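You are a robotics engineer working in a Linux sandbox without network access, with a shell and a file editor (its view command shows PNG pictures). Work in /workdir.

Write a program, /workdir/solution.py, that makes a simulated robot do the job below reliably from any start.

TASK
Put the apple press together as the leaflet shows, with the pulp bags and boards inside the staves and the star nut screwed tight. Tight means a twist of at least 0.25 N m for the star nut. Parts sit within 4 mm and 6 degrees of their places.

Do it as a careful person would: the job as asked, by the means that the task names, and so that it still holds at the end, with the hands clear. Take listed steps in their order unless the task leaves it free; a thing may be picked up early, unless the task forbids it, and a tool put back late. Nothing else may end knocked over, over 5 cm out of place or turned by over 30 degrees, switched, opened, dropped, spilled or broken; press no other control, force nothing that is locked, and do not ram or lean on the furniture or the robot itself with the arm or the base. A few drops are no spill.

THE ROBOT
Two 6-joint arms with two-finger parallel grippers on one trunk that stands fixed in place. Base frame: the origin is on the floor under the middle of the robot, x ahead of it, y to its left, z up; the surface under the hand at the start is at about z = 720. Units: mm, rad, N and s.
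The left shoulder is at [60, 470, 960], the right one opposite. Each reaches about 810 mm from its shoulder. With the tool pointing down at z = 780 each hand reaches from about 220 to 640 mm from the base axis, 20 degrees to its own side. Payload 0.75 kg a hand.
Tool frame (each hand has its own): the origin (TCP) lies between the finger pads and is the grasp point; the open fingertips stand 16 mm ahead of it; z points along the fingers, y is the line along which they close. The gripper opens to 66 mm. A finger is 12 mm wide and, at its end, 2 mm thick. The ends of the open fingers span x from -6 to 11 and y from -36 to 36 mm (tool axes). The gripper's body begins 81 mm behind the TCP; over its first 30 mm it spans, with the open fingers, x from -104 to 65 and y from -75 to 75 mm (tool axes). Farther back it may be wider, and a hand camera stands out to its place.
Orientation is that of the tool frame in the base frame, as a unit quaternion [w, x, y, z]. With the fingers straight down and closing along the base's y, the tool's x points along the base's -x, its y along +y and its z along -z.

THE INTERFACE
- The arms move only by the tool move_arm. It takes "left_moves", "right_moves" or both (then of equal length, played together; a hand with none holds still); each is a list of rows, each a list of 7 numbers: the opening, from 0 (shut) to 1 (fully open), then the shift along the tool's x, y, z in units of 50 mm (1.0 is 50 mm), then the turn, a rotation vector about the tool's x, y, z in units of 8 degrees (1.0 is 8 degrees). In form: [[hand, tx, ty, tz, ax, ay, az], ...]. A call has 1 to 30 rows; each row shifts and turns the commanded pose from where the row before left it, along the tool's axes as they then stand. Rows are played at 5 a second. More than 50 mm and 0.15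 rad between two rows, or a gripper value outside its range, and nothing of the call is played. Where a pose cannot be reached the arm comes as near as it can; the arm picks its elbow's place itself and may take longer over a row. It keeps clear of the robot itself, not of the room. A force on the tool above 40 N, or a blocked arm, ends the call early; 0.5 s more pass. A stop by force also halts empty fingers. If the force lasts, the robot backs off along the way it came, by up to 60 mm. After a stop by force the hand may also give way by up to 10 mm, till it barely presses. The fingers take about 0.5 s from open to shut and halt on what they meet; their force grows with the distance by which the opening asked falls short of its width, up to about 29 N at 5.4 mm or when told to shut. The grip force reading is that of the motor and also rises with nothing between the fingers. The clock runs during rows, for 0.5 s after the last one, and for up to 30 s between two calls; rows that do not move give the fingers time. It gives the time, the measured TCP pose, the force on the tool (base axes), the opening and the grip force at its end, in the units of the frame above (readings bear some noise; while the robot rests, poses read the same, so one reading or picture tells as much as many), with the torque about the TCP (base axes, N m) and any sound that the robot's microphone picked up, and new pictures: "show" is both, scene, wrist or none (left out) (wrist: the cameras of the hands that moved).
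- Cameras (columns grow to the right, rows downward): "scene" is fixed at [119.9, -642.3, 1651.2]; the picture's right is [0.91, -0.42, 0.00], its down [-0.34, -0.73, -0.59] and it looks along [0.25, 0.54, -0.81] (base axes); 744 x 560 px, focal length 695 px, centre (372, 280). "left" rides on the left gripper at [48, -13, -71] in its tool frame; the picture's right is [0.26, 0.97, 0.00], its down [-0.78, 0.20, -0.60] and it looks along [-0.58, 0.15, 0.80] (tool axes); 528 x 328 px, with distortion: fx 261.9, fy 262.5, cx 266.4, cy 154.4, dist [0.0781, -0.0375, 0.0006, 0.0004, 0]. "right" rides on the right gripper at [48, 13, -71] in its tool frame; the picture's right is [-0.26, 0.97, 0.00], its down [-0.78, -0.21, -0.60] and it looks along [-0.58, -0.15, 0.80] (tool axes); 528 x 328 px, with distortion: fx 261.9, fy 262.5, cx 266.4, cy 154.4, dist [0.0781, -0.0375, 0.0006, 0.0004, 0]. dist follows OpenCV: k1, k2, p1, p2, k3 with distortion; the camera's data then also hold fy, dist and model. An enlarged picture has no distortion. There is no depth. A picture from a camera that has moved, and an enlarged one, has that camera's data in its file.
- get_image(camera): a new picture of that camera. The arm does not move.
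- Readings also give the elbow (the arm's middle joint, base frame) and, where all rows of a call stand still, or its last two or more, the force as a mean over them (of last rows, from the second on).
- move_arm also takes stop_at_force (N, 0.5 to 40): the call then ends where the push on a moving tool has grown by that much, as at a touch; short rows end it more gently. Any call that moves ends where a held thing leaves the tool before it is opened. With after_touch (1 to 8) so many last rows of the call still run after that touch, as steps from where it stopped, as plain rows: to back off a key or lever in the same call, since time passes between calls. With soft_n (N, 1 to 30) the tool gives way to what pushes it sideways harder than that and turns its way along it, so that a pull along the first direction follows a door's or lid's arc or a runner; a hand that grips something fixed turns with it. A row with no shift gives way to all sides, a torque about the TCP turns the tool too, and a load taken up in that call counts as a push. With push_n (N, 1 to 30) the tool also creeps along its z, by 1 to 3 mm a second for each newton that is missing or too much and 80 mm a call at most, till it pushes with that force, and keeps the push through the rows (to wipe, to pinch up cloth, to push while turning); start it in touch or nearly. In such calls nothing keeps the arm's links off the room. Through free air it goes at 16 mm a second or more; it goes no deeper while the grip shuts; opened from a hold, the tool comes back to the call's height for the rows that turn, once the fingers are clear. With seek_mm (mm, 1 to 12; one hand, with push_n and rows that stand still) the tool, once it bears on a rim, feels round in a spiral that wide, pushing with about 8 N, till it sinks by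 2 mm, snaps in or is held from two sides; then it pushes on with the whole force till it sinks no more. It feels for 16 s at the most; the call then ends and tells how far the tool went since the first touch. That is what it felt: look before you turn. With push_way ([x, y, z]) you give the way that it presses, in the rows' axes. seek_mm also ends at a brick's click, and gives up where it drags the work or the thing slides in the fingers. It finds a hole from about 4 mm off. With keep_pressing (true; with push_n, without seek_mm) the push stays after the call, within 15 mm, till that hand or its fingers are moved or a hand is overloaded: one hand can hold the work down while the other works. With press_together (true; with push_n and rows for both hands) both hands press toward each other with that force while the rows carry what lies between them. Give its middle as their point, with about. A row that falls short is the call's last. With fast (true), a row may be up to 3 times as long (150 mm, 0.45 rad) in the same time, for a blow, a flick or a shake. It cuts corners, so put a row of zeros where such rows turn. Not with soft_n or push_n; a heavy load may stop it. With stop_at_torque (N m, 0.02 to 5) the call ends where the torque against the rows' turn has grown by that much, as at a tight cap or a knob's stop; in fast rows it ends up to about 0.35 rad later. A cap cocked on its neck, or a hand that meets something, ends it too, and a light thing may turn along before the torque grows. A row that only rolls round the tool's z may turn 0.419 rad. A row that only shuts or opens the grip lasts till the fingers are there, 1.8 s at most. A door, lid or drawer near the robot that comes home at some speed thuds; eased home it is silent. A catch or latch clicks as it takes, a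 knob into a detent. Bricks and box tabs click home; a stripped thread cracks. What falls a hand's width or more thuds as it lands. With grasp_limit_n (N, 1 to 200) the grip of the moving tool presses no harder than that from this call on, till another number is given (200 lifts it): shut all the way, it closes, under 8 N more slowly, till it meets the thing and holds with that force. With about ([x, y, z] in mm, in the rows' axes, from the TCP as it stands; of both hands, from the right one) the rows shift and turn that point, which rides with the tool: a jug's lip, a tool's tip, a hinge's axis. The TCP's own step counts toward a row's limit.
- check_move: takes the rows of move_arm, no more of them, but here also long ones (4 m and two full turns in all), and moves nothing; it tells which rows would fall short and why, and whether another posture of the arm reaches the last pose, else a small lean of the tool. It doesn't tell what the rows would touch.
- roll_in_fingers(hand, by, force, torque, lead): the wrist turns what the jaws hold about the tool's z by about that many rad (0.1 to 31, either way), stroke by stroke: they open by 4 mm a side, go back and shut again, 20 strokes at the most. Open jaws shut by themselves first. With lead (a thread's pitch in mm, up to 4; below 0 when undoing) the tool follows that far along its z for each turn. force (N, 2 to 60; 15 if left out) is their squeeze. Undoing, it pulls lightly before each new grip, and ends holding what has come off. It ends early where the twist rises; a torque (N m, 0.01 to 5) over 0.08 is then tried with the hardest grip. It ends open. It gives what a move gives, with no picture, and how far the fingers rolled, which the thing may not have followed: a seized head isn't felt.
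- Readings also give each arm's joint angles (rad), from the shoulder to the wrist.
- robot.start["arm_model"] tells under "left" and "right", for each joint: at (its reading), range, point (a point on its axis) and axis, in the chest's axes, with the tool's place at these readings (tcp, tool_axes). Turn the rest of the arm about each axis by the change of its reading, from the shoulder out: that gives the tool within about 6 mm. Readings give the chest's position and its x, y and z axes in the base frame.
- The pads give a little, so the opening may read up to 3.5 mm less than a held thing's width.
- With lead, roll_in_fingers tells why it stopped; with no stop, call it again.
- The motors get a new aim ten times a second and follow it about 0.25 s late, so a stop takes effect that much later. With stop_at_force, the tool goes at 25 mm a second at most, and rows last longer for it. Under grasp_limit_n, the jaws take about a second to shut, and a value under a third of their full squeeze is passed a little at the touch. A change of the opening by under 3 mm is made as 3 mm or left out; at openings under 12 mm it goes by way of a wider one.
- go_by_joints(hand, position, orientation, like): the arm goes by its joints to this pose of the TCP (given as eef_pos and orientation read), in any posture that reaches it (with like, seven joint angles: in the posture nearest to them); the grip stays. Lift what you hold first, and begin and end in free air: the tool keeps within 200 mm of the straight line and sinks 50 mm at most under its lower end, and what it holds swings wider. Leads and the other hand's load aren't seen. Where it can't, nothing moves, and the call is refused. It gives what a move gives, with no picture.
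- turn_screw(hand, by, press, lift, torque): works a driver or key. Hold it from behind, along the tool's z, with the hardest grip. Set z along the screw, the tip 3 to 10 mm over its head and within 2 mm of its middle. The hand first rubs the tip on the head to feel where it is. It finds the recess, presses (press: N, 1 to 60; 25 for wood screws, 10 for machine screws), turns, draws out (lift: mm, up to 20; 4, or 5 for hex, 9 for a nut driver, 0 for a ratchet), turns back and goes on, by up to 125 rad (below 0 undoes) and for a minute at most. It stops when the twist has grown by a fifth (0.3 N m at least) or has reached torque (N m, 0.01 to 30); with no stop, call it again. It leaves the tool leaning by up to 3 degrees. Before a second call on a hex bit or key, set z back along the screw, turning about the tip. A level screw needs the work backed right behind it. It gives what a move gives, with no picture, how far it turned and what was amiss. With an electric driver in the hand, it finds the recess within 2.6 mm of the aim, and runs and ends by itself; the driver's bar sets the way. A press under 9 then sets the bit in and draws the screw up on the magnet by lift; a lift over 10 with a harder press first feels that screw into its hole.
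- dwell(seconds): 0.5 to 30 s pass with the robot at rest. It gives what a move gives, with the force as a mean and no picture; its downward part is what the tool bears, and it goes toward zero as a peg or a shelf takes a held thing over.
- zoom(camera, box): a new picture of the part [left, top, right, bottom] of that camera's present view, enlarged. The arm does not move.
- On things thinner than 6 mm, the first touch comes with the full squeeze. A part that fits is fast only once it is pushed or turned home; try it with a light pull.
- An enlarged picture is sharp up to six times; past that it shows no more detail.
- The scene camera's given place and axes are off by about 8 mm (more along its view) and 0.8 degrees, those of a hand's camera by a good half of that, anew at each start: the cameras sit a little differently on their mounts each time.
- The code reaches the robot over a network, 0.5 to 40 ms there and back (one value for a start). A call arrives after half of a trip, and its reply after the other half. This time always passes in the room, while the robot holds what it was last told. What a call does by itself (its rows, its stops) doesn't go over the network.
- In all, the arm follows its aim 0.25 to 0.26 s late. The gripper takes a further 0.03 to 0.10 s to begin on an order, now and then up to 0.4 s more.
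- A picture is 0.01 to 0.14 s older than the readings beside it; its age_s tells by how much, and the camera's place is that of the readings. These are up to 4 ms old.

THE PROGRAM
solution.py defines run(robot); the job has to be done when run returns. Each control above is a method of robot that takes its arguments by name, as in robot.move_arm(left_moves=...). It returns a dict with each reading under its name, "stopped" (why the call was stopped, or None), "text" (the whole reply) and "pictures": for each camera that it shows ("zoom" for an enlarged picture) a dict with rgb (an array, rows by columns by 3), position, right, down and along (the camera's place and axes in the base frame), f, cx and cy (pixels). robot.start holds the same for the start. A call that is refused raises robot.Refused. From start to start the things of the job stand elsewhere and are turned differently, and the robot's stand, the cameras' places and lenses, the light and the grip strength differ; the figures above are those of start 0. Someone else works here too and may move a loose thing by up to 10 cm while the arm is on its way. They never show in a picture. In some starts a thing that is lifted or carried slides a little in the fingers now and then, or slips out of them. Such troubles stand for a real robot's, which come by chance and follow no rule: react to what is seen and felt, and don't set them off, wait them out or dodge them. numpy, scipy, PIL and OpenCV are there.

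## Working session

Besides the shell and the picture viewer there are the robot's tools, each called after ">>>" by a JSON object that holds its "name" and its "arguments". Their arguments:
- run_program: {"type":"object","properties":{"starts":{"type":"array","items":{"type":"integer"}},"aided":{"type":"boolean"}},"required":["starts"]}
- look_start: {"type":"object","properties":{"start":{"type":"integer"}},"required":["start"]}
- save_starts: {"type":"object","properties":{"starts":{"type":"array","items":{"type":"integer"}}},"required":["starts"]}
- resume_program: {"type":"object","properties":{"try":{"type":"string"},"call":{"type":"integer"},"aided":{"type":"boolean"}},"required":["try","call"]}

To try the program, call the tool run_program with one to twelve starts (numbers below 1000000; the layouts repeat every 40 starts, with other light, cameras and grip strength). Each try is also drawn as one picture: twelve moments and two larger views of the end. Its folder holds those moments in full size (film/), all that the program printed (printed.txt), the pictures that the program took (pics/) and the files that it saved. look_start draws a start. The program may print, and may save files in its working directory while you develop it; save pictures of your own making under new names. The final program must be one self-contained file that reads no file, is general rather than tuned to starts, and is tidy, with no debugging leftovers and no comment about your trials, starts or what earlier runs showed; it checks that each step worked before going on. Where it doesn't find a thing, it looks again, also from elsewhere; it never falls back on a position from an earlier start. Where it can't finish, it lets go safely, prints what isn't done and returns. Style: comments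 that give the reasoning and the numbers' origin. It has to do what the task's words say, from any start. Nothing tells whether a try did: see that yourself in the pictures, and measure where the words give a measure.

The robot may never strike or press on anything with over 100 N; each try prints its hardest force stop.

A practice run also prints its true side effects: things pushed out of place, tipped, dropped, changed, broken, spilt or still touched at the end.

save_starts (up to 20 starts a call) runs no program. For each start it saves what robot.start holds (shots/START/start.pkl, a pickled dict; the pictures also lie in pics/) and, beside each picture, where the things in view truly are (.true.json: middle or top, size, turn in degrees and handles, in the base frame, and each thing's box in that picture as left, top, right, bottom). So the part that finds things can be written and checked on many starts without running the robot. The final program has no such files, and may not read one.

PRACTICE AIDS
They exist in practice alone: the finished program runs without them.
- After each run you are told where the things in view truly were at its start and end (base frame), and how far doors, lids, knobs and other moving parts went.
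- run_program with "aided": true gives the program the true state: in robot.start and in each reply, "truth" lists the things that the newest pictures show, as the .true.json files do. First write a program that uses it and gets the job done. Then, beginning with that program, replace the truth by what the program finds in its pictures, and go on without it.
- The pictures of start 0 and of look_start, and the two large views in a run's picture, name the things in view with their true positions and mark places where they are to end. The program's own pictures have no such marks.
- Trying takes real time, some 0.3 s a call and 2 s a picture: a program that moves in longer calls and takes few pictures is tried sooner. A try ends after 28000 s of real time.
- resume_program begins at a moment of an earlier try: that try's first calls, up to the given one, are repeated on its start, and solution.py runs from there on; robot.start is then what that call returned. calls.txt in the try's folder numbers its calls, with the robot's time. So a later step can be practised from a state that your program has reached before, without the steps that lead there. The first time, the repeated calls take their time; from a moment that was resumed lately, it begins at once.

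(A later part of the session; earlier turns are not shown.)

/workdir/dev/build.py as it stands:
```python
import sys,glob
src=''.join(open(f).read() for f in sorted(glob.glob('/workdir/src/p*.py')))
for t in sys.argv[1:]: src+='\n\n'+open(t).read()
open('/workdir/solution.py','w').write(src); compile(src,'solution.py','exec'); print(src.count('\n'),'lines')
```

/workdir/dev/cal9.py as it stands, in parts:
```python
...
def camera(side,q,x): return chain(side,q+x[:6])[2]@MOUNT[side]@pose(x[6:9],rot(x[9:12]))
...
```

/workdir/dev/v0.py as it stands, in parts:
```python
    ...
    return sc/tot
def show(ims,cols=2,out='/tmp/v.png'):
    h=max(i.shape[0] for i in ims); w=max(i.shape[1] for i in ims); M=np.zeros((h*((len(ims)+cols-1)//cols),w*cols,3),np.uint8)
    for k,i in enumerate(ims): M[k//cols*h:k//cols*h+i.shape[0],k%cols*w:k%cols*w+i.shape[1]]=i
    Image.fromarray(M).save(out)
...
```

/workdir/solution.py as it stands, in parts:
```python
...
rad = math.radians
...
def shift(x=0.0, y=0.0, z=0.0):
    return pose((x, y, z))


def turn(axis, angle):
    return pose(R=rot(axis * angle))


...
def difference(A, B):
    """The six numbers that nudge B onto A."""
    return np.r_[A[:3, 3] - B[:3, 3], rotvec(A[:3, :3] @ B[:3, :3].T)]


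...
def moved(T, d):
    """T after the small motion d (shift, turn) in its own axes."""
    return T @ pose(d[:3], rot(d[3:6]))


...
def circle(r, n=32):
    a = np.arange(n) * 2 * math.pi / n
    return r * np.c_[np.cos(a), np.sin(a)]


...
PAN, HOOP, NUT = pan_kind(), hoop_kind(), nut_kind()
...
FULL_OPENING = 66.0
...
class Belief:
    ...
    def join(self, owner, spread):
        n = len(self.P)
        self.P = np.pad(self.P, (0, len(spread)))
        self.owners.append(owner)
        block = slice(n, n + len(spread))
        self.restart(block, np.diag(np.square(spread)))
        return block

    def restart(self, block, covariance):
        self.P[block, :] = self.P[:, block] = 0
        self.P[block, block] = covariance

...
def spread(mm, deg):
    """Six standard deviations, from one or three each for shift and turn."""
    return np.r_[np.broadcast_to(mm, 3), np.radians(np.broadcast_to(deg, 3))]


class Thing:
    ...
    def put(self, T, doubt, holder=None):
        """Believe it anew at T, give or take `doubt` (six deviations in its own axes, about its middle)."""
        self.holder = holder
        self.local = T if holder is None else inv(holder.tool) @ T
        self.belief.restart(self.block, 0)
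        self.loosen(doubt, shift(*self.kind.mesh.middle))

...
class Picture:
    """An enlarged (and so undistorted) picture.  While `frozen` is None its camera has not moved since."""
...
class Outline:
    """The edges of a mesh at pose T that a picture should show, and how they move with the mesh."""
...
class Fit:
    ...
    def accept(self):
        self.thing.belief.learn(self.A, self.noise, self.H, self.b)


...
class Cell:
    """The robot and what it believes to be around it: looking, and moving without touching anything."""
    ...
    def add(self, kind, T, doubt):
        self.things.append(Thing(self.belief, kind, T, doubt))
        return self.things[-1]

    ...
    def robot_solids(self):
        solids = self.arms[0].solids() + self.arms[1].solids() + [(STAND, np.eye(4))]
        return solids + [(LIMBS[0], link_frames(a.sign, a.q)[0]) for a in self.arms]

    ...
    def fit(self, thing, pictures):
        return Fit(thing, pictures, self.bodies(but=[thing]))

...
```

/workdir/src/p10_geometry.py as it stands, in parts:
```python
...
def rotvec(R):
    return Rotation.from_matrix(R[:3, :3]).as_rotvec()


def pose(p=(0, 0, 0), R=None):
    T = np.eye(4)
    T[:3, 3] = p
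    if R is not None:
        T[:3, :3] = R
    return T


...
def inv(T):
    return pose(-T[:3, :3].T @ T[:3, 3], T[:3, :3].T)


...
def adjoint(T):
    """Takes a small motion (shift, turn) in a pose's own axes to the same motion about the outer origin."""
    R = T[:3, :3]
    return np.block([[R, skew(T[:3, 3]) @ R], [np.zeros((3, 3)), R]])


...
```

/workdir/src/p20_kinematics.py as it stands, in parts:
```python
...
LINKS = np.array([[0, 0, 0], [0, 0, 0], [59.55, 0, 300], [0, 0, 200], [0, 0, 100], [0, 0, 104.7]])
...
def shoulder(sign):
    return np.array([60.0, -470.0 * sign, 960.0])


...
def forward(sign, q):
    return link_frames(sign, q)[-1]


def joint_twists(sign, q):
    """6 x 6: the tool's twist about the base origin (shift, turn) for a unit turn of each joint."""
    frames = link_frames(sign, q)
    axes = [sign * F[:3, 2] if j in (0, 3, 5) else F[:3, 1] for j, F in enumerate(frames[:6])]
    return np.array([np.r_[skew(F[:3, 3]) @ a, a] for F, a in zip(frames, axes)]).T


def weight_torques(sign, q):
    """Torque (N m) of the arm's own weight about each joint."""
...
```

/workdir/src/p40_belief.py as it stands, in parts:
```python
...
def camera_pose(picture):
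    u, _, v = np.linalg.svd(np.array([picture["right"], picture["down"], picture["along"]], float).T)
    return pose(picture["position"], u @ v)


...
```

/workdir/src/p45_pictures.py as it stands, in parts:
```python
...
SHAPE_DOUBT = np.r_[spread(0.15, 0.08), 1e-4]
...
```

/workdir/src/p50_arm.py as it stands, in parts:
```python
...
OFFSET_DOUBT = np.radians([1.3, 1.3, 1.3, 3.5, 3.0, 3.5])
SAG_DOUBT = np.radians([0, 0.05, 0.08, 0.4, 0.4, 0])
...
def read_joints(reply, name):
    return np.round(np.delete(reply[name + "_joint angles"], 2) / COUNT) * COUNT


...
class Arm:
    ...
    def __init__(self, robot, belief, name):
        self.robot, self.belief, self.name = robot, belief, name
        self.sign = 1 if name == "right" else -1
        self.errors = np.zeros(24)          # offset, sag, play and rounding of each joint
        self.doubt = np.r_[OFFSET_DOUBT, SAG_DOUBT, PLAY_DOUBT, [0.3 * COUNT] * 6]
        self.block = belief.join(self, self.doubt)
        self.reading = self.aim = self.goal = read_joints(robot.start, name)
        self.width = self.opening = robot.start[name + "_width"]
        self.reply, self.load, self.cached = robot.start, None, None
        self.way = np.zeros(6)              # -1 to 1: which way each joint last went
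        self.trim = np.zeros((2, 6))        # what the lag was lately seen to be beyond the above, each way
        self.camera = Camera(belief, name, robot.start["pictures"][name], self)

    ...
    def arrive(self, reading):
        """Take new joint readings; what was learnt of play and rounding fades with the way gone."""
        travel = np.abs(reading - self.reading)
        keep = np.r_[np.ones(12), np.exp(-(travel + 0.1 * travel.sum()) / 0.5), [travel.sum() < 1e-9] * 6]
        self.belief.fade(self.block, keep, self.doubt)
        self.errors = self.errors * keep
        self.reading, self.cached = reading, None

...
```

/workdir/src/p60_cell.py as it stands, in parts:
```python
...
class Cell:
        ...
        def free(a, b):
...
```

>>> {"name": "run_program", "arguments": {"starts": [0,1,2,4,6,7,9,13,15,17], "aided": true}}

```text
start 0: the program ran to its end; ended at 63 s after 50 calls; force stops 0; side effects: none; picture: runs/013_start0/film.png
truly, at the start (base frame, mm): apple press pan middle [442.0, -40.0, 810.0], turned -90.0 degrees; oak stave middle [329.0, 339.0, 789.0], turned -88.0 degrees; oak stave middle [330.0, 295.0, 789.0], turned -88.0 degrees; oak stave middle [332.0, 251.0, 789.0], turned -88.0 degrees; oak stave middle [334.0, 207.0, 789.0], turned -88.0 degrees; oak stave middle [335.0, 163.0, 789.0], turned -88.0 degrees; oak stave middle [337.0, 119.0, 789.0], turned -88.0 degrees; oak stave middle [391.0, 341.0, 789.0], turned -88.0 degrees; oak stave middle [392.0, 297.0, 789.0], turned -88.0 degrees; oak stave middle [394.0, 253.0, 789.0], turned -88.0 degrees; oak stave middle [396.0, 209.0, 789.0], turned -88.0 degrees; oak stave middle [397.0, 165.0, 789.0], turned -88.0 degrees; oak stave middle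 [399.0, 121.0, 789.0], turned -88.0 degrees; basket hoop middle [513.0, 311.0, 751.0], turned 115.0 degrees; pulp bag middle [328.0, -243.0, 771.0], turned -90.0 degrees; half-round pressing board middle [521.0, -243.0, 737.0], turned -90.0 degrees
truly, at the end (base frame, mm): apple press pan middle [442.0, -40.0, 810.0], turned -90.0 degrees; oak stave middle [329.0, 339.0, 789.0], turned -88.0 degrees; oak stave middle [330.0, 295.0, 789.0], turned -88.0 degrees; oak stave middle [332.0, 251.0, 789.0], turned -88.0 degrees; oak stave middle [334.0, 207.0, 789.0], turned -88.0 degrees; oak stave middle [335.0, 163.0, 789.0], turned -88.0 degrees; oak stave middle [337.0, 119.0, 789.0], turned -88.0 degrees; oak stave middle [391.0, 341.0, 789.0], turned -88.0 degrees; oak stave middle [392.0, 297.0, 789.0], turned -88.0 degrees; oak stave middle [394.0, 253.0, 789.0], turned -88.0 degrees; oak stave middle [396.0, 209.0, 789.0], turned -88.0 degrees; oak stave middle [397.0, 165.0, 789.0], turned -88.0 degrees; oak stave middle [399.0, 121.0, 789.0], turned -88.0 degrees; basket hoop middle [513.0, 311.0, 751.0], turned 115.0 degrees; pulp bag middle [328.0, -243.0, 771.0], turned -90.0 degrees; half-round pressing board middle [521.0, -243.0, 737.0], turned -90.0 degrees
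[2.9 2.4 3.8 6.2 4.2 7.1] real 56.140416622161865 1.47535067

start 1: the program ran to its end; ended at 68 s after 50 calls; force stops 0; side effects: none; picture: runs/013_start1/film.png
truly, at the start (base frame, mm): apple press pan middle [526.0, 7.0, 810.0], turned -86.0 degrees; oak stave middle [395.0, 393.0, 789.0], turned -89.0 degrees; oak stave middle [396.0, 349.0, 789.0], turned -89.0 degrees; oak stave middle [396.0, 305.0, 789.0], turned -89.0 degrees; oak stave middle [397.0, 261.0, 789.0], turned -89.0 degrees; oak stave middle [398.0, 217.0, 789.0], turned -89.0 degrees; oak stave middle [398.0, 173.0, 789.0], turned -89.0 degrees; oak stave middle [457.0, 394.0, 789.0], turned -89.0 degrees; oak stave middle [458.0, 350.0, 789.0], turned -89.0 degrees; oak stave middle [458.0, 306.0, 789.0], turned -89.0 degrees; oak stave middle [459.0, 262.0, 789.0], turned -89.0 degrees; oak stave middle [460.0, 218.0, 789.0], turned -89.0 degrees; oak stave middle [460.0, 174.0, 789.0], turned -89.0 degrees; basket hoop middle [568.0, 348.0, 751.0], turned 94.0 degrees; pulp bag middle [349.0, -199.0, 771.0], turned -55.0 degrees; half-round pressing board middle [571.0, -193.0, 737.0], turned -90.0 degrees
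truly, at the end (base frame, mm): apple press pan middle [526.0, 7.0, 810.0], turned -86.0 degrees; oak stave middle [395.0, 393.0, 789.0], turned -89.0 degrees; oak stave middle [396.0, 349.0, 789.0], turned -89.0 degrees; oak stave middle [396.0, 305.0, 789.0], turned -89.0 degrees; oak stave middle [397.0, 261.0, 789.0], turned -89.0 degrees; oak stave middle [398.0, 217.0, 789.0], turned -89.0 degrees; oak stave middle [398.0, 173.0, 789.0], turned -89.0 degrees; oak stave middle [457.0, 394.0, 789.0], turned -89.0 degrees; oak stave middle [458.0, 350.0, 789.0], turned -89.0 degrees; oak stave middle [458.0, 306.0, 789.0], turned -89.0 degrees; oak stave middle [459.0, 262.0, 789.0], turned -89.0 degrees; oak stave middle [460.0, 218.0, 789.0], turned -89.0 degrees; oak stave middle [460.0, 174.0, 789.0], turned -89.0 degrees; basket hoop middle [568.0, 348.0, 751.0], turned 94.0 degrees; pulp bag middle [349.0, -199.0, 771.0], turned -55.0 degrees; half-round pressing board middle [571.0, -193.0, 737.0], turned -90.0 degrees
[2.7 1.4 2.6 5.  4.3 5.2] real 60.623027086257935 1.63624468

start 2: the program ran to its end; ended at 62 s after 50 calls; force stops 0; side effects: none; picture: runs/013_start2/film.png
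truly, at the start (base frame, mm): apple press pan middle [430.0, 71.0, 810.0], turned -85.0 degrees; oak stave middle [272.0, 440.0, 789.0], turned -90.0 degrees; oak stave middle [272.0, 396.0, 789.0], turned -90.0 degrees; oak stave middle [272.0, 352.0, 789.0], turned -90.0 degrees; oak stave middle [272.0, 308.0, 789.0], turned -90.0 degrees; oak stave middle [272.0, 264.0, 789.0], turned -90.0 degrees; oak stave middle [272.0, 220.0, 789.0], turned -90.0 degrees; oak stave middle [334.0, 440.0, 789.0], turned -90.0 degrees; oak stave middle [334.0, 396.0, 789.0], turned -90.0 degrees; oak stave middle [334.0, 352.0, 789.0], turned -90.0 degrees; oak stave middle [334.0, 308.0, 789.0], turned -90.0 degrees; oak stave middle [334.0, 264.0, 789.0], turned -90.0 degrees; oak stave middle [334.0, 220.0, 789.0], turned -90.0 degrees; basket hoop middle [460.0, 404.0, 751.0], turned -70.0 degrees; pulp bag middle [278.0, -143.0, 771.0], turned -90.0 degrees; half-round pressing board middle [480.0, -191.0, 737.0], turned 12.0 degrees
truly, at the end (base frame, mm): apple press pan middle [430.0, 71.0, 810.0], turned -85.0 degrees; oak stave middle [272.0, 440.0, 789.0], turned -90.0 degrees; oak stave middle [272.0, 396.0, 789.0], turned -90.0 degrees; oak stave middle [272.0, 352.0, 789.0], turned -90.0 degrees; oak stave middle [272.0, 308.0, 789.0], turned -90.0 degrees; oak stave middle [272.0, 264.0, 789.0], turned -90.0 degrees; oak stave middle [272.0, 220.0, 789.0], turned -90.0 degrees; oak stave middle [334.0, 440.0, 789.0], turned -90.0 degrees; oak stave middle [334.0, 396.0, 789.0], turned -90.0 degrees; oak stave middle [334.0, 352.0, 789.0], turned -90.0 degrees; oak stave middle [334.0, 308.0, 789.0], turned -90.0 degrees; oak stave middle [334.0, 264.0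, 789.0], turned -90.0 degrees; oak stave middle [334.0, 220.0, 789.0], turned -90.0 degrees; basket hoop middle [460.0, 404.0, 751.0], turned -70.0 degrees; pulp bag middle [278.0, -143.0, 771.0], turned -90.0 degrees; half-round pressing board middle [480.0, -191.0, 737.0], turned 12.0 degrees
[2.  4.7 8.5 4.  6.5 4.1] real 55.96203899383545 1.629101289

start 4: the program ran to its end; ended at 59 s after 50 calls; force stops 0; side effects: none; picture: runs/013_start4/film.png
truly, at the start (base frame, mm): apple press pan middle [432.0, -140.0, 810.0], turned -80.0 degrees; oak stave middle [323.0, 248.0, 789.0], turned -93.0 degrees; oak stave middle [321.0, 204.0, 789.0], turned -93.0 degrees; oak stave middle [319.0, 160.0, 789.0], turned -93.0 degrees; oak stave middle [316.0, 116.0, 789.0], turned -93.0 degrees; oak stave middle [314.0, 72.0, 789.0], turned -93.0 degrees; oak stave middle [311.0, 28.0, 789.0], turned -93.0 degrees; oak stave middle [385.0, 245.0, 789.0], turned -93.0 degrees; oak stave middle [383.0, 201.0, 789.0], turned -93.0 degrees; oak stave middle [380.0, 157.0, 789.0], turned -93.0 degrees; oak stave middle [378.0, 113.0, 789.0], turned -93.0 degrees; oak stave middle [376.0, 69.0, 789.0], turned -93.0 degrees; oak stave middle [373.0, 25.0, 789.0], turned -93.0 degrees; basket hoop middle [498.0, 156.0, 751.0], turned 98.0 degrees; pulp bag middle [328.0, -345.0, 771.0], turned -90.0 degrees; half-round pressing board middle [500.0, -326.0, 737.0], turned -69.0 degrees
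truly, at the end (base frame, mm): apple press pan middle [432.0, -140.0, 810.0], turned -80.0 degrees; oak stave middle [323.0, 248.0, 789.0], turned -93.0 degrees; oak stave middle [321.0, 204.0, 789.0], turned -93.0 degrees; oak stave middle [319.0, 160.0, 789.0], turned -93.0 degrees; oak stave middle [316.0, 116.0, 789.0], turned -93.0 degrees; oak stave middle [314.0, 72.0, 789.0], turned -93.0 degrees; oak stave middle [311.0, 28.0, 789.0], turned -93.0 degrees; oak stave middle [385.0, 245.0, 789.0], turned -93.0 degrees; oak stave middle [383.0, 201.0, 789.0], turned -93.0 degrees; oak stave middle [380.0, 157.0, 789.0], turned -93.0 degrees; oak stave middle [378.0, 113.0, 789.0], turned -93.0 degrees; oak stave middle [376.0, 69.0, 789.0], turned -93.0 degrees; oak stave middle [373.0, 25.0, 789.0], turned -93.0 degrees; basket hoop middle [498.0, 156.0, 751.0], turned 98.0 degrees; pulp bag middle [328.0, -345.0, 771.0], turned -90.0 degrees; half-round pressing board middle [500.0, -326.0, 737.0], turned -69.0 degrees
[1.9 2.6 4.  5.3 5.  6.2] real 53.52889084815979 1.625089679

start 6: the program ran to its end; ended at 63 s after 50 calls; force stops 0; side effects: none; picture: runs/013_start6/film.png
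truly, at the start (base frame, mm): apple press pan middle [535.0, 58.0, 810.0], turned 108.0 degrees; oak stave middle [472.0, 447.0, 789.0], turned -85.0 degrees; oak stave middle [476.0, 404.0, 789.0], turned -85.0 degrees; oak stave middle [480.0, 360.0, 789.0], turned -85.0 degrees; oak stave middle [484.0, 316.0, 789.0], turned -85.0 degrees; oak stave middle [488.0, 272.0, 789.0], turned -85.0 degrees; oak stave middle [492.0, 228.0, 789.0], turned -85.0 degrees; oak stave middle [534.0, 453.0, 789.0], turned -85.0 degrees; oak stave middle [538.0, 409.0, 789.0], turned -85.0 degrees; oak stave middle [542.0, 365.0, 789.0], turned -85.0 degrees; oak stave middle [546.0, 322.0, 789.0], turned -85.0 degrees; oak stave middle [550.0, 278.0, 789.0], turned -85.0 degrees; oak stave middle [554.0, 234.0, 789.0], turned -85.0 degrees; basket hoop middle [642.0, 325.0, 751.0], turned -174.0 degrees; pulp bag middle [475.0, -147.0, 771.0], turned -92.0 degrees; half-round pressing board middle [675.0, -139.0, 737.0], turned 85.0 degrees
truly, at the end (base frame, mm): apple press pan middle [535.0, 58.0, 810.0], turned 108.0 degrees; oak stave middle [472.0, 447.0, 789.0], turned -85.0 degrees; oak stave middle [476.0, 404.0, 789.0], turned -85.0 degrees; oak stave middle [480.0, 360.0, 789.0], turned -85.0 degrees; oak stave middle [484.0, 316.0, 789.0], turned -85.0 degrees; oak stave middle [488.0, 272.0, 789.0], turned -85.0 degrees; oak stave middle [492.0, 228.0, 789.0], turned -85.0 degrees; oak stave middle [534.0, 453.0, 789.0], turned -85.0 degrees; oak stave middle [538.0, 409.0, 789.0], turned -85.0 degrees; oak stave middle [542.0, 365.0, 789.0], turned -85.0 degrees; oak stave middle [546.0, 322.0, 789.0], turned -85.0 degrees; oak stave middle [550.0,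 278.0, 789.0], turned -85.0 degrees; oak stave middle [554.0, 234.0, 789.0], turned -85.0 degrees; basket hoop middle [642.0, 325.0, 751.0], turned -174.0 degrees; pulp bag middle [475.0, -147.0, 771.0], turned -92.0 degrees; half-round pressing board middle [675.0, -139.0, 737.0], turned 85.0 degrees
[2.  3.6 5.3 3.7 4.3 6.2] real 55.67859601974487 1.607070349

start 7: the program ran to its end; ended at 66 s after 50 calls; force stops 0; side effects: none; picture: runs/013_start7/film.png
truly, at the start (base frame, mm): apple press pan middle [475.0, 73.0, 810.0], turned -85.0 degrees; oak stave middle [372.0, 440.0, 789.0], turned -90.0 degrees; oak stave middle [372.0, 396.0, 789.0], turned -90.0 degrees; oak stave middle [372.0, 352.0, 789.0], turned -90.0 degrees; oak stave middle [372.0, 308.0, 789.0], turned -90.0 degrees; oak stave middle [372.0, 264.0, 789.0], turned -90.0 degrees; oak stave middle [372.0, 220.0, 789.0], turned -90.0 degrees; oak stave middle [434.0, 440.0, 789.0], turned -90.0 degrees; oak stave middle [434.0, 352.0, 789.0], turned -90.0 degrees; oak stave middle [434.0, 308.0, 789.0], turned -90.0 degrees; oak stave middle [434.0, 264.0, 789.0], turned -90.0 degrees; oak stave middle [434.0, 220.0, 789.0], turned -90.0 degrees; basket hoop middle [555.0, 407.0, 751.0], turned 18.0 degrees; pulp bag middle [351.0, -83.0, 771.0], turned 0.0 degrees; half-round pressing board middle [574.0, -142.0, 737.0], turned -87.0 degrees; pulp bag middle [367.0, -427.0, 741.0], turned 18.0 degrees
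truly, at the end (base frame, mm): apple press pan middle [475.0, 73.0, 810.0], turned -85.0 degrees; oak stave middle [372.0, 440.0, 789.0], turned -90.0 degrees; oak stave middle [372.0, 396.0, 789.0], turned -90.0 degrees; oak stave middle [372.0, 352.0, 789.0], turned -90.0 degrees; oak stave middle [372.0, 308.0, 789.0], turned -90.0 degrees; oak stave middle [372.0, 264.0, 789.0], turned -90.0 degrees; oak stave middle [372.0, 220.0, 789.0], turned -90.0 degrees; oak stave middle [434.0, 440.0, 789.0], turned -90.0 degrees; oak stave middle [434.0, 396.0, 789.0], turned -90.0 degrees; oak stave middle [434.0, 352.0, 789.0], turned -90.0 degrees; oak stave middle [434.0, 308.0, 789.0], turned -90.0 degrees; oak stave middle [434.0, 264.0, 789.0], turned -90.0 degrees; oak stave middle [434.0, 220.0, 789.0], turned -90.0 degrees; basket hoop middle [555.0, 407.0, 751.0], turned 18.0 degrees; pulp bag middle [351.0, -83.0, 771.0], turned 0.0 degrees; half-round pressing board middle [574.0, -142.0, 737.0], turned -87.0 degrees
[1.8 1.6 4.3 4.1 6.4 4.5] real 58.44205856323242 1.648366209

start 9: the program ran to its end; ended at 2 s after 3 calls; force stops 0; side effects: none; picture: runs/013_start9/film.png
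truly, at the start (base frame, mm): apple press pan middle [447.0, 114.0, 810.0], turned -83.0 degrees; oak stave middle [313.0, 486.0, 789.0], turned -89.0 degrees; oak stave middle [314.0, 442.0, 789.0], turned -89.0 degrees; oak stave middle [315.0, 398.0, 789.0], turned -89.0 degrees; oak stave middle [315.0, 354.0, 789.0], turned -89.0 degrees; oak stave middle [316.0, 310.0, 789.0], turned -89.0 degrees; oak stave middle [317.0, 266.0, 789.0], turned -89.0 degrees; oak stave middle [375.0, 487.0, 789.0], turned -89.0 degrees; oak stave middle [376.0, 443.0, 789.0], turned -89.0 degrees; oak stave middle [377.0, 399.0, 789.0], turned -89.0 degrees; oak stave middle [377.0, 355.0, 789.0], turned -89.0 degrees; oak stave middle [378.0, 311.0, 789.0], turned -89.0 degrees; oak stave middle [379.0, 267.0, 789.0], turned -89.0 degrees; basket hoop middle [495.0, 467.0, 751.0], turned 165.0 degrees; pulp bag middle [328.0, -93.0, 771.0], turned -90.0 degrees; half-round pressing board middle [530.0, -144.0, 737.0], turned -75.0 degrees
truly, at the end (base frame, mm): apple press pan middle [447.0, 114.0, 810.0], turned -83.0 degrees; oak stave middle [313.0, 486.0, 789.0], turned -89.0 degrees; oak stave middle [314.0, 442.0, 789.0], turned -89.0 degrees; oak stave middle [315.0, 398.0, 789.0], turned -89.0 degrees; oak stave middle [315.0, 354.0, 789.0], turned -89.0 degrees; oak stave middle [316.0, 310.0, 789.0], turned -89.0 degrees; oak stave middle [317.0, 266.0, 789.0], turned -89.0 degrees; oak stave middle [375.0, 487.0, 789.0], turned -89.0 degrees; oak stave middle [376.0, 443.0, 789.0], turned -89.0 degrees; oak stave middle [377.0, 399.0, 789.0], turned -89.0 degrees; oak stave middle [377.0, 355.0, 789.0], turned -89.0 degrees; oak stave middle [378.0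, 311.0, 789.0], turned -89.0 degrees; oak stave middle [379.0, 267.0, 789.0], turned -89.0 degrees; basket hoop middle [495.0, 467.0, 751.0], turned 165.0 degrees; pulp bag middle [328.0, -93.0, 771.0], turned -90.0 degrees; half-round pressing board middle [530.0, -144.0, 737.0], turned -75.0 degrees
Traceback (most recent call last):
  File "solution.py", line 1124, in run
    for a in sorted(cell.arms,key=lambda a:abs(a.tool[1,3])): cell.go(a,HOME)
                                                              ~~~~~~~^^^^^^^^
  File "solution.py", line 1053, in go
    arm.follow(self.path_to(arm, q))
    ~~~~~~~~~~^^^^^^^^^^^^^^^^^^^^^^
  File "solution.py", line 911, in follow
    self.send(self.rows_through(path), **options)
    ~~~~~~~~~^^^^^^^^^^^^^^^^^^^^^^^^^^^^^^^^^^^^
  File "solution.py", line 902, in send
    self.take(self.robot.move_arm(**{self.name + "_moves": rows[k:k + 30]}, **options))
              ~~~~~~~~~~~~~~~~~~~^^^^^^^^^^^^^^^^^^^^^^^^^^^^^^^^^^^^^^^^^^^^^^^^^^^^^
Refused: 1.0015151515151515 is not a number from 0 to 1
  ret = _var(a, axis=axis, dtype=dtype, out=out, ddof=ddof,
  arrmean = um.true_divide(arrmean, div, out=arrmean,
  ret = ret.dtype.type(ret / rcount)
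nan real 1.059434175491333 0.71841719

start 13: the program ran to its end; ended at 67 s after 50 calls; force stops 0; side effects: none; picture: runs/013_start13/film.png
truly, at the start (base frame, mm): apple press pan middle [347.0, -142.0, 810.0], turned -97.0 degrees; oak stave middle [272.0, 240.0, 789.0], turned -90.0 degrees; oak stave middle [272.0, 196.0, 789.0], turned -90.0 degrees; oak stave middle [272.0, 152.0, 789.0], turned -90.0 degrees; oak stave middle [272.0, 108.0, 789.0], turned -90.0 degrees; oak stave middle [272.0, 64.0, 789.0], turned -90.0 degrees; oak stave middle [272.0, 20.0, 789.0], turned -90.0 degrees; oak stave middle [334.0, 240.0, 789.0], turned -90.0 degrees; oak stave middle [334.0, 196.0, 789.0], turned -90.0 degrees; oak stave middle [334.0, 152.0, 789.0], turned -90.0 degrees; oak stave middle [334.0, 108.0, 789.0], turned -90.0 degrees; oak stave middle [334.0, 64.0, 789.0], turned -90.0 degrees; oak stave middle [334.0, 20.0, 789.0], turned -90.0 degrees; basket hoop middle [477.0, 176.0, 751.0], turned 79.0 degrees; pulp bag middle [264.0, -398.0, 771.0], turned -96.0 degrees; half-round pressing board middle [461.0, -321.0, 737.0], turned 123.0 degrees
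truly, at the end (base frame, mm): apple press pan middle [347.0, -142.0, 810.0], turned -97.0 degrees; oak stave middle [272.0, 240.0, 789.0], turned -90.0 degrees; oak stave middle [272.0, 196.0, 789.0], turned -90.0 degrees; oak stave middle [272.0, 152.0, 789.0], turned -90.0 degrees; oak stave middle [272.0, 108.0, 789.0], turned -90.0 degrees; oak stave middle [272.0, 64.0, 789.0], turned -90.0 degrees; oak stave middle [272.0, 20.0, 789.0], turned -90.0 degrees; oak stave middle [334.0, 240.0, 789.0], turned -90.0 degrees; oak stave middle [334.0, 196.0, 789.0], turned -90.0 degrees; oak stave middle [334.0, 152.0, 789.0], turned -90.0 degrees; oak stave middle [334.0, 108.0, 789.0], turned -90.0 degrees; oak stave middle [334.0, 64.0, 789.0], turned -90.0 degrees; oak stave middle [334.0, 20.0, 789.0], turned -90.0 degrees; basket hoop middle [477.0, 176.0, 751.0], turned 79.0 degrees; pulp bag middle [264.0, -398.0, 771.0], turned -96.0 degrees; half-round pressing board middle [461.0, -321.0, 737.0], turned 123.0 degrees
[2.5 4.2 6.9 3.6 3.6 4.9] real 59.26787209510803 1.74741806

start 15: the program ran to its end; ended at 61 s after 50 calls; force stops 0; side effects: none; picture: runs/013_start15/film.png
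truly, at the start (base frame, mm): apple press pan middle [376.0, -32.0, 810.0], turned -95.0 degrees; oak stave middle [255.0, 337.0, 789.0], turned -87.0 degrees; oak stave middle [257.0, 293.0, 789.0], turned -87.0 degrees; oak stave middle [259.0, 249.0, 789.0], turned -87.0 degrees; oak stave middle [261.0, 205.0, 789.0], turned -87.0 degrees; oak stave middle [264.0, 161.0, 789.0], turned -87.0 degrees; oak stave middle [266.0, 117.0, 789.0], turned -87.0 degrees; oak stave middle [317.0, 340.0, 789.0], turned -87.0 degrees; oak stave middle [319.0, 296.0, 789.0], turned -87.0 degrees; oak stave middle [321.0, 252.0, 789.0], turned -87.0 degrees; oak stave middle [323.0, 208.0, 789.0], turned -87.0 degrees; oak stave middle [325.0, 164.0, 789.0], turned -87.0 degrees; oak stave middle [327.0, 120.0, 789.0], turned -87.0 degrees; basket hoop middle [437.0, 292.0, 751.0], turned -160.0 degrees; pulp bag middle [264.0, -113.0, 742.0], turned -4.0 degrees; half-round pressing board middle [454.0, -219.0, 737.0], turned -171.0 degrees
truly, at the end (base frame, mm): apple press pan middle [376.0, -32.0, 810.0], turned -95.0 degrees; oak stave middle [259.0, 249.0, 789.0], turned -87.0 degrees; oak stave middle [261.0, 205.0, 789.0], turned -87.0 degrees; oak stave middle [264.0, 161.0, 789.0], turned -87.0 degrees; oak stave middle [266.0, 117.0, 789.0], turned -87.0 degrees; oak stave middle [317.0, 340.0, 789.0], turned -87.0 degrees; oak stave middle [319.0, 296.0, 789.0], turned -87.0 degrees; oak stave middle [321.0, 252.0, 789.0], turned -87.0 degrees; oak stave middle [323.0, 208.0, 789.0], turned -87.0 degrees; oak stave middle [325.0, 164.0, 789.0], turned -87.0 degrees; oak stave middle [327.0, 120.0, 789.0], turned -87.0 degrees; basket hoop middle [437.0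, 292.0, 751.0], turned -160.0 degrees; pulp bag middle [264.0, -113.0, 742.0], turned -4.0 degrees; half-round pressing board middle [454.0, -219.0, 737.0], turned -171.0 degrees; pulp bag middle [279.0, -379.0, 771.0], turned -88.0 degrees; half-round pressing board middle [502.0, -426.0, 737.0], turned 153.0 degrees
[2.7 4.4 6.2 3.3 5.5 3.5] real 56.63765597343445 1.485865829

start 17: the program ran to its end; ended at 65 s after 50 calls; force stops 0; side effects: none; picture: runs/013_start17/film.png
truly, at the start (base frame, mm): apple press pan middle [376.0, 80.0, 810.0], turned -94.0 degrees; oak stave middle [288.0, 452.0, 789.0], turned -92.0 degrees; oak stave middle [287.0, 409.0, 789.0], turned -92.0 degrees; oak stave middle [285.0, 365.0, 789.0], turned -92.0 degrees; oak stave middle [284.0, 321.0, 789.0], turned -92.0 degrees; oak stave middle [282.0, 277.0, 789.0], turned -92.0 degrees; oak stave middle [280.0, 233.0, 789.0], turned -92.0 degrees; oak stave middle [350.0, 450.0, 789.0], turned -92.0 degrees; oak stave middle [349.0, 406.0, 789.0], turned -92.0 degrees; oak stave middle [347.0, 362.0, 789.0], turned -92.0 degrees; oak stave middle [345.0, 318.0, 789.0], turned -92.0 degrees; oak stave middle [344.0, 274.0, 789.0], turned -92.0 degrees; oak stave middle [342.0, 230.0, 789.0], turned -92.0 degrees; basket hoop middle [496.0, 393.0, 751.0], turned 109.0 degrees; pulp bag middle [256.0, -89.0, 771.0], turned 6.0 degrees; half-round pressing board middle [460.0, -103.0, 737.0], turned 73.0 degrees
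truly, at the end (base frame, mm): apple press pan middle [376.0, 80.0, 810.0], turned -94.0 degrees; oak stave middle [288.0, 452.0, 789.0], turned -92.0 degrees; oak stave middle [287.0, 409.0, 789.0], turned -92.0 degrees; oak stave middle [285.0, 365.0, 789.0], turned -92.0 degrees; oak stave middle [284.0, 321.0, 789.0], turned -92.0 degrees; oak stave middle [282.0, 277.0, 789.0], turned -92.0 degrees; oak stave middle [280.0, 233.0, 789.0], turned -92.0 degrees; oak stave middle [350.0, 450.0, 789.0], turned -92.0 degrees; oak stave middle [349.0, 406.0, 789.0], turned -92.0 degrees; oak stave middle [347.0, 362.0, 789.0], turned -92.0 degrees; oak stave middle [345.0, 318.0, 789.0], turned -92.0 degrees; oak stave middle [344.0, 274.0, 789.0], turned -92.0 degrees; oak stave middle [342.0, 230.0, 789.0], turned -92.0 degrees; basket hoop middle [496.0, 393.0, 751.0], turned 109.0 degrees; pulp bag middle [256.0, -89.0, 771.0], turned 6.0 degrees; half-round pressing board middle [460.0, -103.0, 737.0], turned 73.0 degrees
[2.8 3.9 8.8 4.6 5.9 4.2] real 56.06979513168335 1.62340615
```

```bash
cd /workdir; python - <<'E'
s=open('src/p50_arm.py').read()
s=s.replace('self.width = self.opening = robot.start[name + "_width"]','self.width, self.opening = robot.start[name + "_width"], FULL_OPENING'); open('src/p50_arm.py','w').write(s)
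E
cat > dev/d.py <<'E'
import glob,pickle,time,sys
for f in sorted(glob.glob('/workdir/src/p*.py')): exec(compile(open(f).read(),f,'exec'))
from PIL import Image
np.set_printoptions(precision=2,suppress=True,linewidth=200)
def show(ims,cols=2,out='/tmp/v.png'):
    h=max(i.shape[0] for i in ims); w=max(i.shape[1] for i in ims); M=np.zeros((h*((len(ims)+cols-1)//cols),w*cols,3),np.uint8)
    for k,i in enumerate(ims): M[k//cols*h:k//cols*h+i.shape[0],k%cols*w:k%cols*w+i.shape[1]]=i
    Image.fromarray(M).save(out)
def draw(p,items,scale=1,col=(0,255,0),im=None,occl=True):
    if im is None: im=cv2.resize(p.rgb,None,fx=scale,fy=scale,interpolation=cv2.INTER_AREA if scale<1 else cv2.INTER_CUBIC)
    for k,(m,T) in enumerate(items):
        for u in Outline(p,m,T,(items[:k]+items[k+1:]+p.robot_solids) if occl else []).uv:
            cv2.circle(im,tuple(int(round(x*16)) for x in (u+.5)*scale-.5),10,col,-1,cv2.LINE_AA,4)
    return im
def label(im,t): cv2.putText(im,str(t),(4,16),0,.5,(0,0,0),3); cv2.putText(im,str(t),(4,16),0,.5,(255,255,255),1); return im
class R0: pass
def load(n,run='013'):
    D=pickle.load(open(f'/workdir/runs/{run}_start{n}/rec.pkl','rb')); r=R0(); r.start=D['start']; return Cell(r),D
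def goto(c,d):
    for a,q,w in zip(c.arms,d['q'],d['w']): a.arrive(q); a.width=w
    return Picture(dict(scene=c.scene,left=c.arms[0].camera,right=c.arms[1].camera)[d['cam']],d['data'],c.robot_solids())
def truepan(D): tp=[t for t in D['truth'] if 'pan' in t['name']][0]; return shift(*tp['centre'][:2],720)@turn(Z,rad(tp['yaw']))@shift(0,11)
STARTS=[0,1,2,4,6,7,13,15,17]
E
cat > /tmp/a.py <<'E'
exec(open('/workdir/dev/d.py').read())
for n in STARTS:
    c,D=load(n); P=truepan(D); pan=c.add(PAN,moved(P,np.r_[8,-6,0,0,0,0.02]),spread((20,20,.3),(.03,.03,4))); t=time.time()
    for it in range(2):
        sc=[]
        for d in D['rec'][2:]:
            if d['tag']=='side': continue
            f=c.fit(pan,[goto(c,d)]); sc.append(f'{f.score:.2f}/{f.surprise:.0f}')
            if f.score>0.45: f.accept()
        print(n,' '.join(sc))
        if it==0:
            for o in c.arms+[a.camera for a in c.arms]+[c.scene]: c.belief.restart(o.block,np.diag(o.doubt**2))
            pan.put(pan.T,spread((20,20,.3),(.03,.03,4)))
    print('   ',difference(pan.T,P)*[1,1,1,57,57,57],np.sqrt(np.diag(c.belief.P))[pan.block][:2],[round(x.scale,4) for x in(c.scene,c.arms[0].camera,c.arms[1].camera)],round(time.time()-t,1))
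E
python /tmp/a.py
```

```text
0 0.77/1 0.81/1 0.78/2 0.77/3 0.77/1 0.80/2 0.76/2 0.83/1 0.77/2 0.79/1 0.79/1 0.78/2 0.80/1
0 0.77/0 0.81/0 0.78/1 0.78/2 0.77/1 0.80/2 0.77/2 0.83/0 0.77/1 0.79/1 0.79/0 0.78/2 0.80/1
    [-1.97  0.46  0.15  0.01  0.01  0.16] [1.05 1.24] [np.float64(0.0014), np.float64(-0.0026), np.float64(-0.0041)] 2.5
1 0.84/1 0.81/1 0.76/2 0.78/2 0.79/1 0.76/2 0.79/1 0.81/1 0.77/3 0.76/2 0.77/2 0.78/1 0.78/1
1 0.84/0 0.82/1 0.76/1 0.78/1 0.79/2 0.76/2 0.79/1 0.81/1 0.77/2 0.76/3 0.77/2 0.78/1 0.78/1
    [-4.75 -5.86  0.11  0.    0.   -1.12] [1.28 1.23] [np.float64(0.0001), np.float64(-0.0057), np.float64(-0.0017)] 2.3
2 0.77/1 0.80/2 0.78/1 0.76/2 0.76/1 0.78/1 0.78/2 0.80/2 0.76/3 0.77/3 0.76/3 0.76/2 0.78/2
2 0.77/0 0.80/0 0.78/1 0.76/1 0.76/1 0.79/1 0.78/1 0.80/0 0.76/2 0.77/3 0.76/3 0.76/2 0.78/2
    [ 0.7  -1.75 -0.01 -0.    0.02  0.61] [1.   0.97] [np.float64(0.0005), np.float64(-0.0056), np.float64(-0.0061)] 2.3
4 0.80/1 0.81/2 0.74/4 0.73/3 0.78/7 0.79/6 0.77/7 0.83/1 0.79/5 0.79/5 0.78/5 0.78/3 0.78/2
4 0.82/0 0.82/1 0.78/3 0.78/3 0.79/3 0.80/3 0.79/3 0.84/1 0.79/1 0.79/2 0.79/2 0.79/1 0.78/2
    [-2.57 -0.07  0.26  0.02  0.01  0.63] [1.07 1.05] [np.float64(-0.0025), np.float64(-0.0057), np.float64(-0.0081)] 2.4
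6 0.77/1 0.77/1 0.75/2 0.74/2 0.76/1 0.75/1 0.75/2 0.80/2 0.76/2 0.77/3 0.77/2 0.77/2 0.76/1
6 0.77/0 0.79/0 0.75/2 0.74/2 0.76/1 0.75/1 0.75/2 0.81/0 0.76/1 0.77/2 0.77/2 0.77/2 0.76/1
    [-2.03  6.42  0.17  0.    0.01  0.73] [1.29 1.49] [np.float64(0.0018), np.float64(-0.007), np.float64(-0.0117)] 2.2
7 0.77/2 0.82/2 0.78/2 0.78/1 0.77/1 0.77/1 0.79/1 0.79/1 0.77/4 0.76/3 0.78/2 0.75/1 0.74/1
7 0.78/0 0.82/0 0.78/1 0.78/1 0.77/1 0.77/1 0.79/1 0.79/1 0.77/3 0.76/2 0.78/2 0.75/1 0.75/1
    [ 1.31 -5.42  0.06  0.    0.   -0.29] [1.34 1.3 ] [np.float64(-0.0015), np.float64(-0.0062), np.float64(-0.0143)] 2.1
13 0.80/3 0.79/2 0.75/2 0.77/3 0.75/4 0.75/2 0.77/3 0.79/2 0.79/2 0.79/2 0.77/2 0.78/1 0.79/1
13 0.80/0 0.79/1 0.75/2 0.77/3 0.75/3 0.75/2 0.77/3 0.80/0 0.79/1 0.79/1 0.76/2 0.78/2 0.79/1
    [-0.88 -2.53 -0.1   0.03 -0.    0.07] [0.85 1.  ] [np.float64(-0.0033), np.float64(-0.0017), np.float64(-0.0001)] 2.1
15 0.78/2 0.81/1 0.77/2 0.75/2 0.74/3 0.78/1 0.77/1 0.76/1 0.77/4 0.77/4 0.74/2 0.75/1 0.76/2
15 0.78/0 0.81/0 0.77/1 0.75/2 0.75/2 0.78/2 0.77/1 0.80/1 0.77/2 0.77/2 0.74/2 0.75/1 0.76/2
    [ 7.75 -1.84  0.12  0.    0.01 -0.01] [0.97 1.06] [np.float64(-0.0014), np.float64(-0.0062), np.float64(-0.0034)] 2.1
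17 0.75/2 0.81/1 0.78/2 0.76/2 0.76/2 0.78/3 0.79/1 0.81/1 0.76/4 0.77/1 0.79/3 0.79/1 0.79/2
17 0.75/0 0.81/0 0.78/1 0.76/1 0.77/2 0.78/3 0.79/1 0.81/0 0.76/2 0.77/1 0.79/2 0.79/1 0.79/2
    [ 4.59  6.68 -0.09 -0.03  0.03  1.32] [0.9  1.22] [np.float64(-0.0002), np.float64(-0.0087), np.float64(-0.0041)] 2.4
```

```bash
cd /workdir; cat > /tmp/b.py <<'E'
exec(open('/workdir/dev/d.py').read())
from scipy.optimize import least_squares
# free camera poses relative to the pan, then batch models
import os
if not os.path.exists('/tmp/free.pkl'):
  OUT={}
  for n in STARTS:
    c,D=load(n); P=truepan(D); pan=c.add(PAN,P,spread((3,3,.3),(.03,.03,1))); L=[]
    for it in range(2):
        for d in D['rec'][3:]:
            if d['tag']=='side': continue
            p=goto(c,d); f=c.fit(pan,[p]); f.accept()
            if it:
                f=c.fit(pan,[p]); H=f.H; dl=np.linalg.solve(H+1e-6*np.eye(7),f.b)
                L.append((d['cam'],p.camera.arm.reading,inv(p.T)@moved(pan.T,dl),p.camera.scale+dl[6],H))
    OUT[n]=(P,L,{a.name:inv(forward(a.sign,read_joints(D['start'],a.name)))@camera_pose(D['start']['pictures'][a.name]) for a in c.arms},D['start']['chest position'],D['start']['chest axes'])
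  pickle.dump(OUT,open('/tmp/free.pkl','wb'))
OUT=pickle.load(open('/tmp/free.pkl','rb'))
print([(o[3],o[4][0]) for o in OUT.values()][:4]); print('scale',np.mean([l[3] for o in OUT.values() for l in o[1]]),np.std([l[3] for o in OUT.values() for l in o[1]]))
def fitall(name,fix,extra):
    tot=0; E=[];XX=[]
    for n,(P,L,M,_,_) in OUT.items():
        pr=np.r_[np.tile(np.r_[OFFSET_DOUBT,SAG_DOUBT*extra.get('sag',1)+1e-9,spread(4.5,.55),extra.get('f',.003),spread(extra.get('bp',1e-6),extra.get('br',1e-6))],2),(.4,.4,.3,rad(.4)) if fix else (20,20,.3,.1)]
        def res(z):
            x=z*pr; r=[z]; Pn=moved(P,np.r_[x[50:53],0,0,x[53]])
            for cam,q,C,sc,H in L:
                sg=1 if cam=='right' else -1; y=x[25:50] if sg>0 else x[:25]; g=weight_torques(sg,q)
                B=shift(*shoulder(sg)); T=moved(B,y[19:25])@inv(B)@forward(sg,q+y[:6]+y[6:12]*g)@moved(M[cam],y[12:18])
                e=inv(inv(T)@Pn)@C; J=adjoint(inv(Pn))@joint_twists(sg,q)*0.0012; S=np.linalg.inv(H+1e-6*np.eye(7)); S[:6,:6]+=J@J.T+np.diag(SHAPE_DOUBT[:6]**2)
                r.append(np.linalg.solve(np.linalg.cholesky(S),np.r_[e[:3,3],rotvec(e),sc-y[18]]))
            return np.concatenate(r)
        z=np.zeros(54); r0=res(z); J=np.array([(res(z+e*1e-3)-r0)/1e-3 for e in np.eye(54)]).T
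        for it in range(6): z=z-np.linalg.lstsq(J,res(z),rcond=None)[0]
        tot+=(res(z)**2).sum()+np.linalg.slogdet(J.T@J)[1]; E.append((z*pr)[50:52]); XX+=[(z*pr)[:25],(z*pr)[25:50]]
    XX=np.array(XX); print(name,round(tot),np.std(E,0),'sag',np.degrees(XX[:,6:12].mean(0)),np.degrees(XX[:,6:12].std(0)),'f',XX[:,18].mean().round(4),'base',XX[:,19:].std(0)*[1,1,1,57,57,57])
    return XX
XX=fitall('free',0,{}); XX=fitall('fixed',1,{}); print(np.degrees(XX[:,:6]).std(0),XX[:,12:18].std(0)*[1,1,1,57,57,57],XX[:,12:18].mean(0)*[1,1,1,57,57,57])
fitall('sag x4',1,dict(sag=4)); fitall('base rot',1,dict(br=.5)); fitall('base pos',1,dict(bp=3)); fitall('f',1,dict(f=.01))
E
python /tmp/b.py
```

```text
[([0.0, -0.0, 959.9], [1.0, -0.0002, 0.0]), ([-0.2, -0.0, 960.1], [1.0, 0.0, 0.0]), ([-0.0, 0.0, 960.2], [1.0, 0.0, 0.0]), ([-0.1, -0.1, 960.0], [1.0, -0.0002, 0.0])]
scale -0.016883263136656026 0.022499124731701063
free 2081 [3.98 3.33] sag [ 0.    0.01  0.   -0.06 -0.02 -0.  ] [0.   0.02 0.01 0.23 0.15 0.  ] f -0.0036 base [0. 0. 0. 0. 0. 0.]
fixed 2153 [0.53 0.41] sag [ 0.    0.01  0.   -0.03 -0.04 -0.  ] [0.   0.03 0.01 0.31 0.14 0.  ] f -0.0037 base [0. 0. 0. 0. 0. 0.]
[0.96 0.71 0.58 2.46 1.41 2.46] [2.97 2.91 5.9  0.24 0.27 0.22] [ 0.63  1.33 -1.81 -0.01  0.04  0.02]
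sag x4 2268 [0.49 0.39] sag [ 0.    0.02  0.03 -0.04 -0.11 -0.  ] [0.   0.05 0.07 0.38 0.27 0.  ] f -0.0037 base [0. 0. 0. 0. 0. 0.]
base rot 2097 [0.47 0.28] sag [ 0.    0.01  0.    0.01 -0.03 -0.  ] [0.   0.03 0.01 0.32 0.17 0.  ] f -0.0037 base [0.   0.   0.   0.29 0.38 0.12]
base pos 2008 [0.06 0.1 ] sag [ 0.    0.01  0.   -0.08 -0.04 -0.  ] [0.   0.02 0.01 0.21 0.15 0.  ] f -0.0036 base [3.46 2.16 1.55 0.   0.   0.  ]
f 2089 [0.54 0.39] sag [-0.    0.01  0.   -0.02 -0.03 -0.  ] [0.   0.03 0.01 0.31 0.14 0.  ] f -0.0093 base [0. 0. 0. 0. 0. 0.]
```

```bash
cd /workdir; python - <<'E'
s=open('/tmp/b.py').read()
s=s[:s.index('def fitall')]+'''
def fwd(sg,q,dl):
    T=pose(shoulder(sg))
    for j in range(6): T=T@shift(*(LINKS[j]+dl[j]))@(turn(Z,sg*q[j]) if j in(0,3,5) else turn(Y,q[j]))
    return T@shift(z=95)
def fitall(name,fix,extra):
    tot=0; E=[];XX=[]; ln=np.zeros((6,3))+1e-6
    for k,v in extra.get('ln',{}).items(): ln[k]=v
    for n,(P,L,M,_,_) in OUT.items():
        pr=np.r_[np.tile(np.r_[OFFSET_DOUBT*.7,SAG_DOUBT*extra.get('sag',.7)+1e-9,spread(4.5,.3),extra.get('f',.003),spread(extra.get('bp',1e-6),extra.get('br',1e-6)),ln.ravel()],2),(.4,.4,.3,rad(.4)) if fix else (20,20,.3,.1)]
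        def res(z):
            x=z*pr; r=[z]; Pn=moved(P,np.r_[x[86:89],0,0,x[89]])
            for (cam,q,C,sc,H),(W,g) in zip(L,WW):
                sg=1 if cam=='right' else -1; y=x[43:86] if sg>0 else x[:43]
                B=shift(*shoulder(sg)); T=moved(B,y[19:25])@inv(B)@fwd(sg,q+y[:6]+y[6:12]*g,y[25:].reshape(6,3))@moved(M[cam],y[12:18])
                e=inv(inv(T)@Pn)@C
                r.append(W@np.r_[e[:3,3],rotvec(e),sc-y[18]+.005])
            return np.concatenate(r)
        WW=[]; ld=0
        for cam,q,C,sc,H in L:
            sg=1 if cam=='right' else -1; J=adjoint(inv(P))@joint_twists(sg,q)*extra.get('play',0.0012); S=np.linalg.inv(H+1e-6*np.eye(7)); S[:6,:6]+=J@J.T+np.diag(SHAPE_DOUBT[:6]**2); WW.append((np.linalg.inv(np.linalg.cholesky(S)),weight_torques(sg,q))); ld+=np.linalg.slogdet(S*1e3)[1]
        z=np.zeros(90); r0=res(z); J=np.array([(res(z+e*1e-3)-r0)/1e-3 if p>1e-5 else np.r_[e,0*r0[90:]] for e,p in zip(np.eye(90),pr)]).T
        for it in range(6): z=z-np.linalg.lstsq(J,res(z),rcond=None)[0]
        tot+=(res(z)**2).sum()+np.linalg.slogdet(J.T@J)[1]+ld; E.append((z*pr)[86:88]); XX+=[(z*pr)[:43],(z*pr)[43:86]]
    XX=np.array(XX); k=pr[25:43]>1e-5; print(name,round(tot),'base',XX[:,19:].std(0)[:6]*[1,1,1,57,57,57],'links',XX[:,25:][:,k].mean(0),XX[:,25:][:,k].std(0))
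    return XX
fitall('none',1,{}); XX=fitall('bp',1,dict(bp=3)); print(np.c_[XX[::2,19:22],XX[1::2,19:22]])
fitall('bp+br',1,dict(bp=3,br=.2)); fitall('len',1,dict(ln={(2,2):2,(3,2):2,(2,0):2})); fitall('bp+len',1,dict(bp=3,ln={(2,2):2,(3,2):2,(2,0):2}))
fitall('bp+lat',1,dict(bp=3,ln={(2,1):2,(3,1):2,(3,0):2,(5,0):2,(5,1):2}))
for pl in(.0005,.0008,.002): fitall(f'play{pl}',1,dict(bp=3,play=pl))
'''
open('/tmp/b.py','w').write(s)
E
python /tmp/b.py | tail -n +3
```

```text
none 2421 base [0. 0. 0. 0. 0. 0.] links [] []
bp 2262 base [3.47 2.23 1.57 0.   0.   0.  ] links [] []
[[ 2.54 -0.28 -1.89  1.73 -0.24 -0.67]
 [ 0.64  2.48 -0.3   6.66  0.13  1.73]
 [ 0.37 -0.85 -1.4  -2.05  4.17 -1.31]
 [ 3.39  1.64 -2.36  1.23 -0.62 -0.72]
 [ 4.93 -2.54 -1.47 -1.73 -4.57 -0.  ]
 [-2.72  2.23 -0.87  0.81  2.    0.92]
 [ 0.45 -0.67 -3.26 -0.05  4.38  1.43]
 [-4.77  1.34 -1.36 -4.02 -0.17 -0.91]
 [ 0.25 -1.85  2.9  -8.41 -1.61 -2.89]]
bp+br 2251 base [3.15 2.17 1.3  0.1  0.14 0.04] links [] []
len 2331 base [0. 0. 0. 0. 0. 0.] links [ 0.12  0.65 -0.18] [0.5  1.73 1.45]
bp+len 2260 base [2.96 2.35 1.51 0.   0.   0.  ] links [0.26 1.22 0.34] [0.32 1.05 0.88]
bp+lat 2293 base [2.91 2.12 1.07 0.   0.   0.  ] links [ 0.14  0.59  0.14 -0.05  0.32] [0.69 0.77 0.69 0.45 0.95]
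play0.0005 2319 base [3.93 2.44 1.79 0.   0.   0.  ] links [] []
play0.0008 2249 base [3.71 2.32 1.64 0.   0.   0.  ] links [] []
play0.002 2369 base [3.16 2.13 1.47 0.   0.   0.  ] links [] []
```

```bash
cd /workdir; python - <<'E'
s=open('/tmp/b.py').read()
s=s[:s.index("fitall('none'")].replace("e=inv(inv(T)@Pn)@C\n","C=C.copy(); C[:3,3]*=extra.get('ms',1); e=inv(inv(T)@Pn@shift(z=46*(1-extra.get('ms',1))))@C\n").replace("sc-y[18]+.005","sc-y[18]-extra.get('f0',0)")
s+='''
for ms,f0 in((1,0),(1,-.005),(1,-.01),(.995,0),(.99,0),(1.005,-.01),(.995,-.01),(1,-.015)): fitall(f'{ms} {f0}',1,dict(bp=3,play=.0009,ms=ms,f0=f0,f=.001))
'''
open('/tmp/b.py','w').write(s)
E
python /tmp/b.py | tail -n +3 | cut -c1-40
```

```text
1 0 2340 base [3.65 2.32 1.63 0.   0.   
1 -0.005 2261 base [3.65 2.31 1.6  0.   
1 -0.01 2234 base [3.64 2.3  1.58 0.   0
0.995 0 2279 base [3.62 2.33 1.6  0.   0
0.99 0 2241 base [3.59 2.34 1.6  0.   0.
1.005 -0.01 2295 base [3.68 2.29 1.61 0.
0.995 -0.01 2197 base [3.61 2.31 1.57 0.
1 -0.015 2259 base [3.64 2.29 1.57 0.   
```

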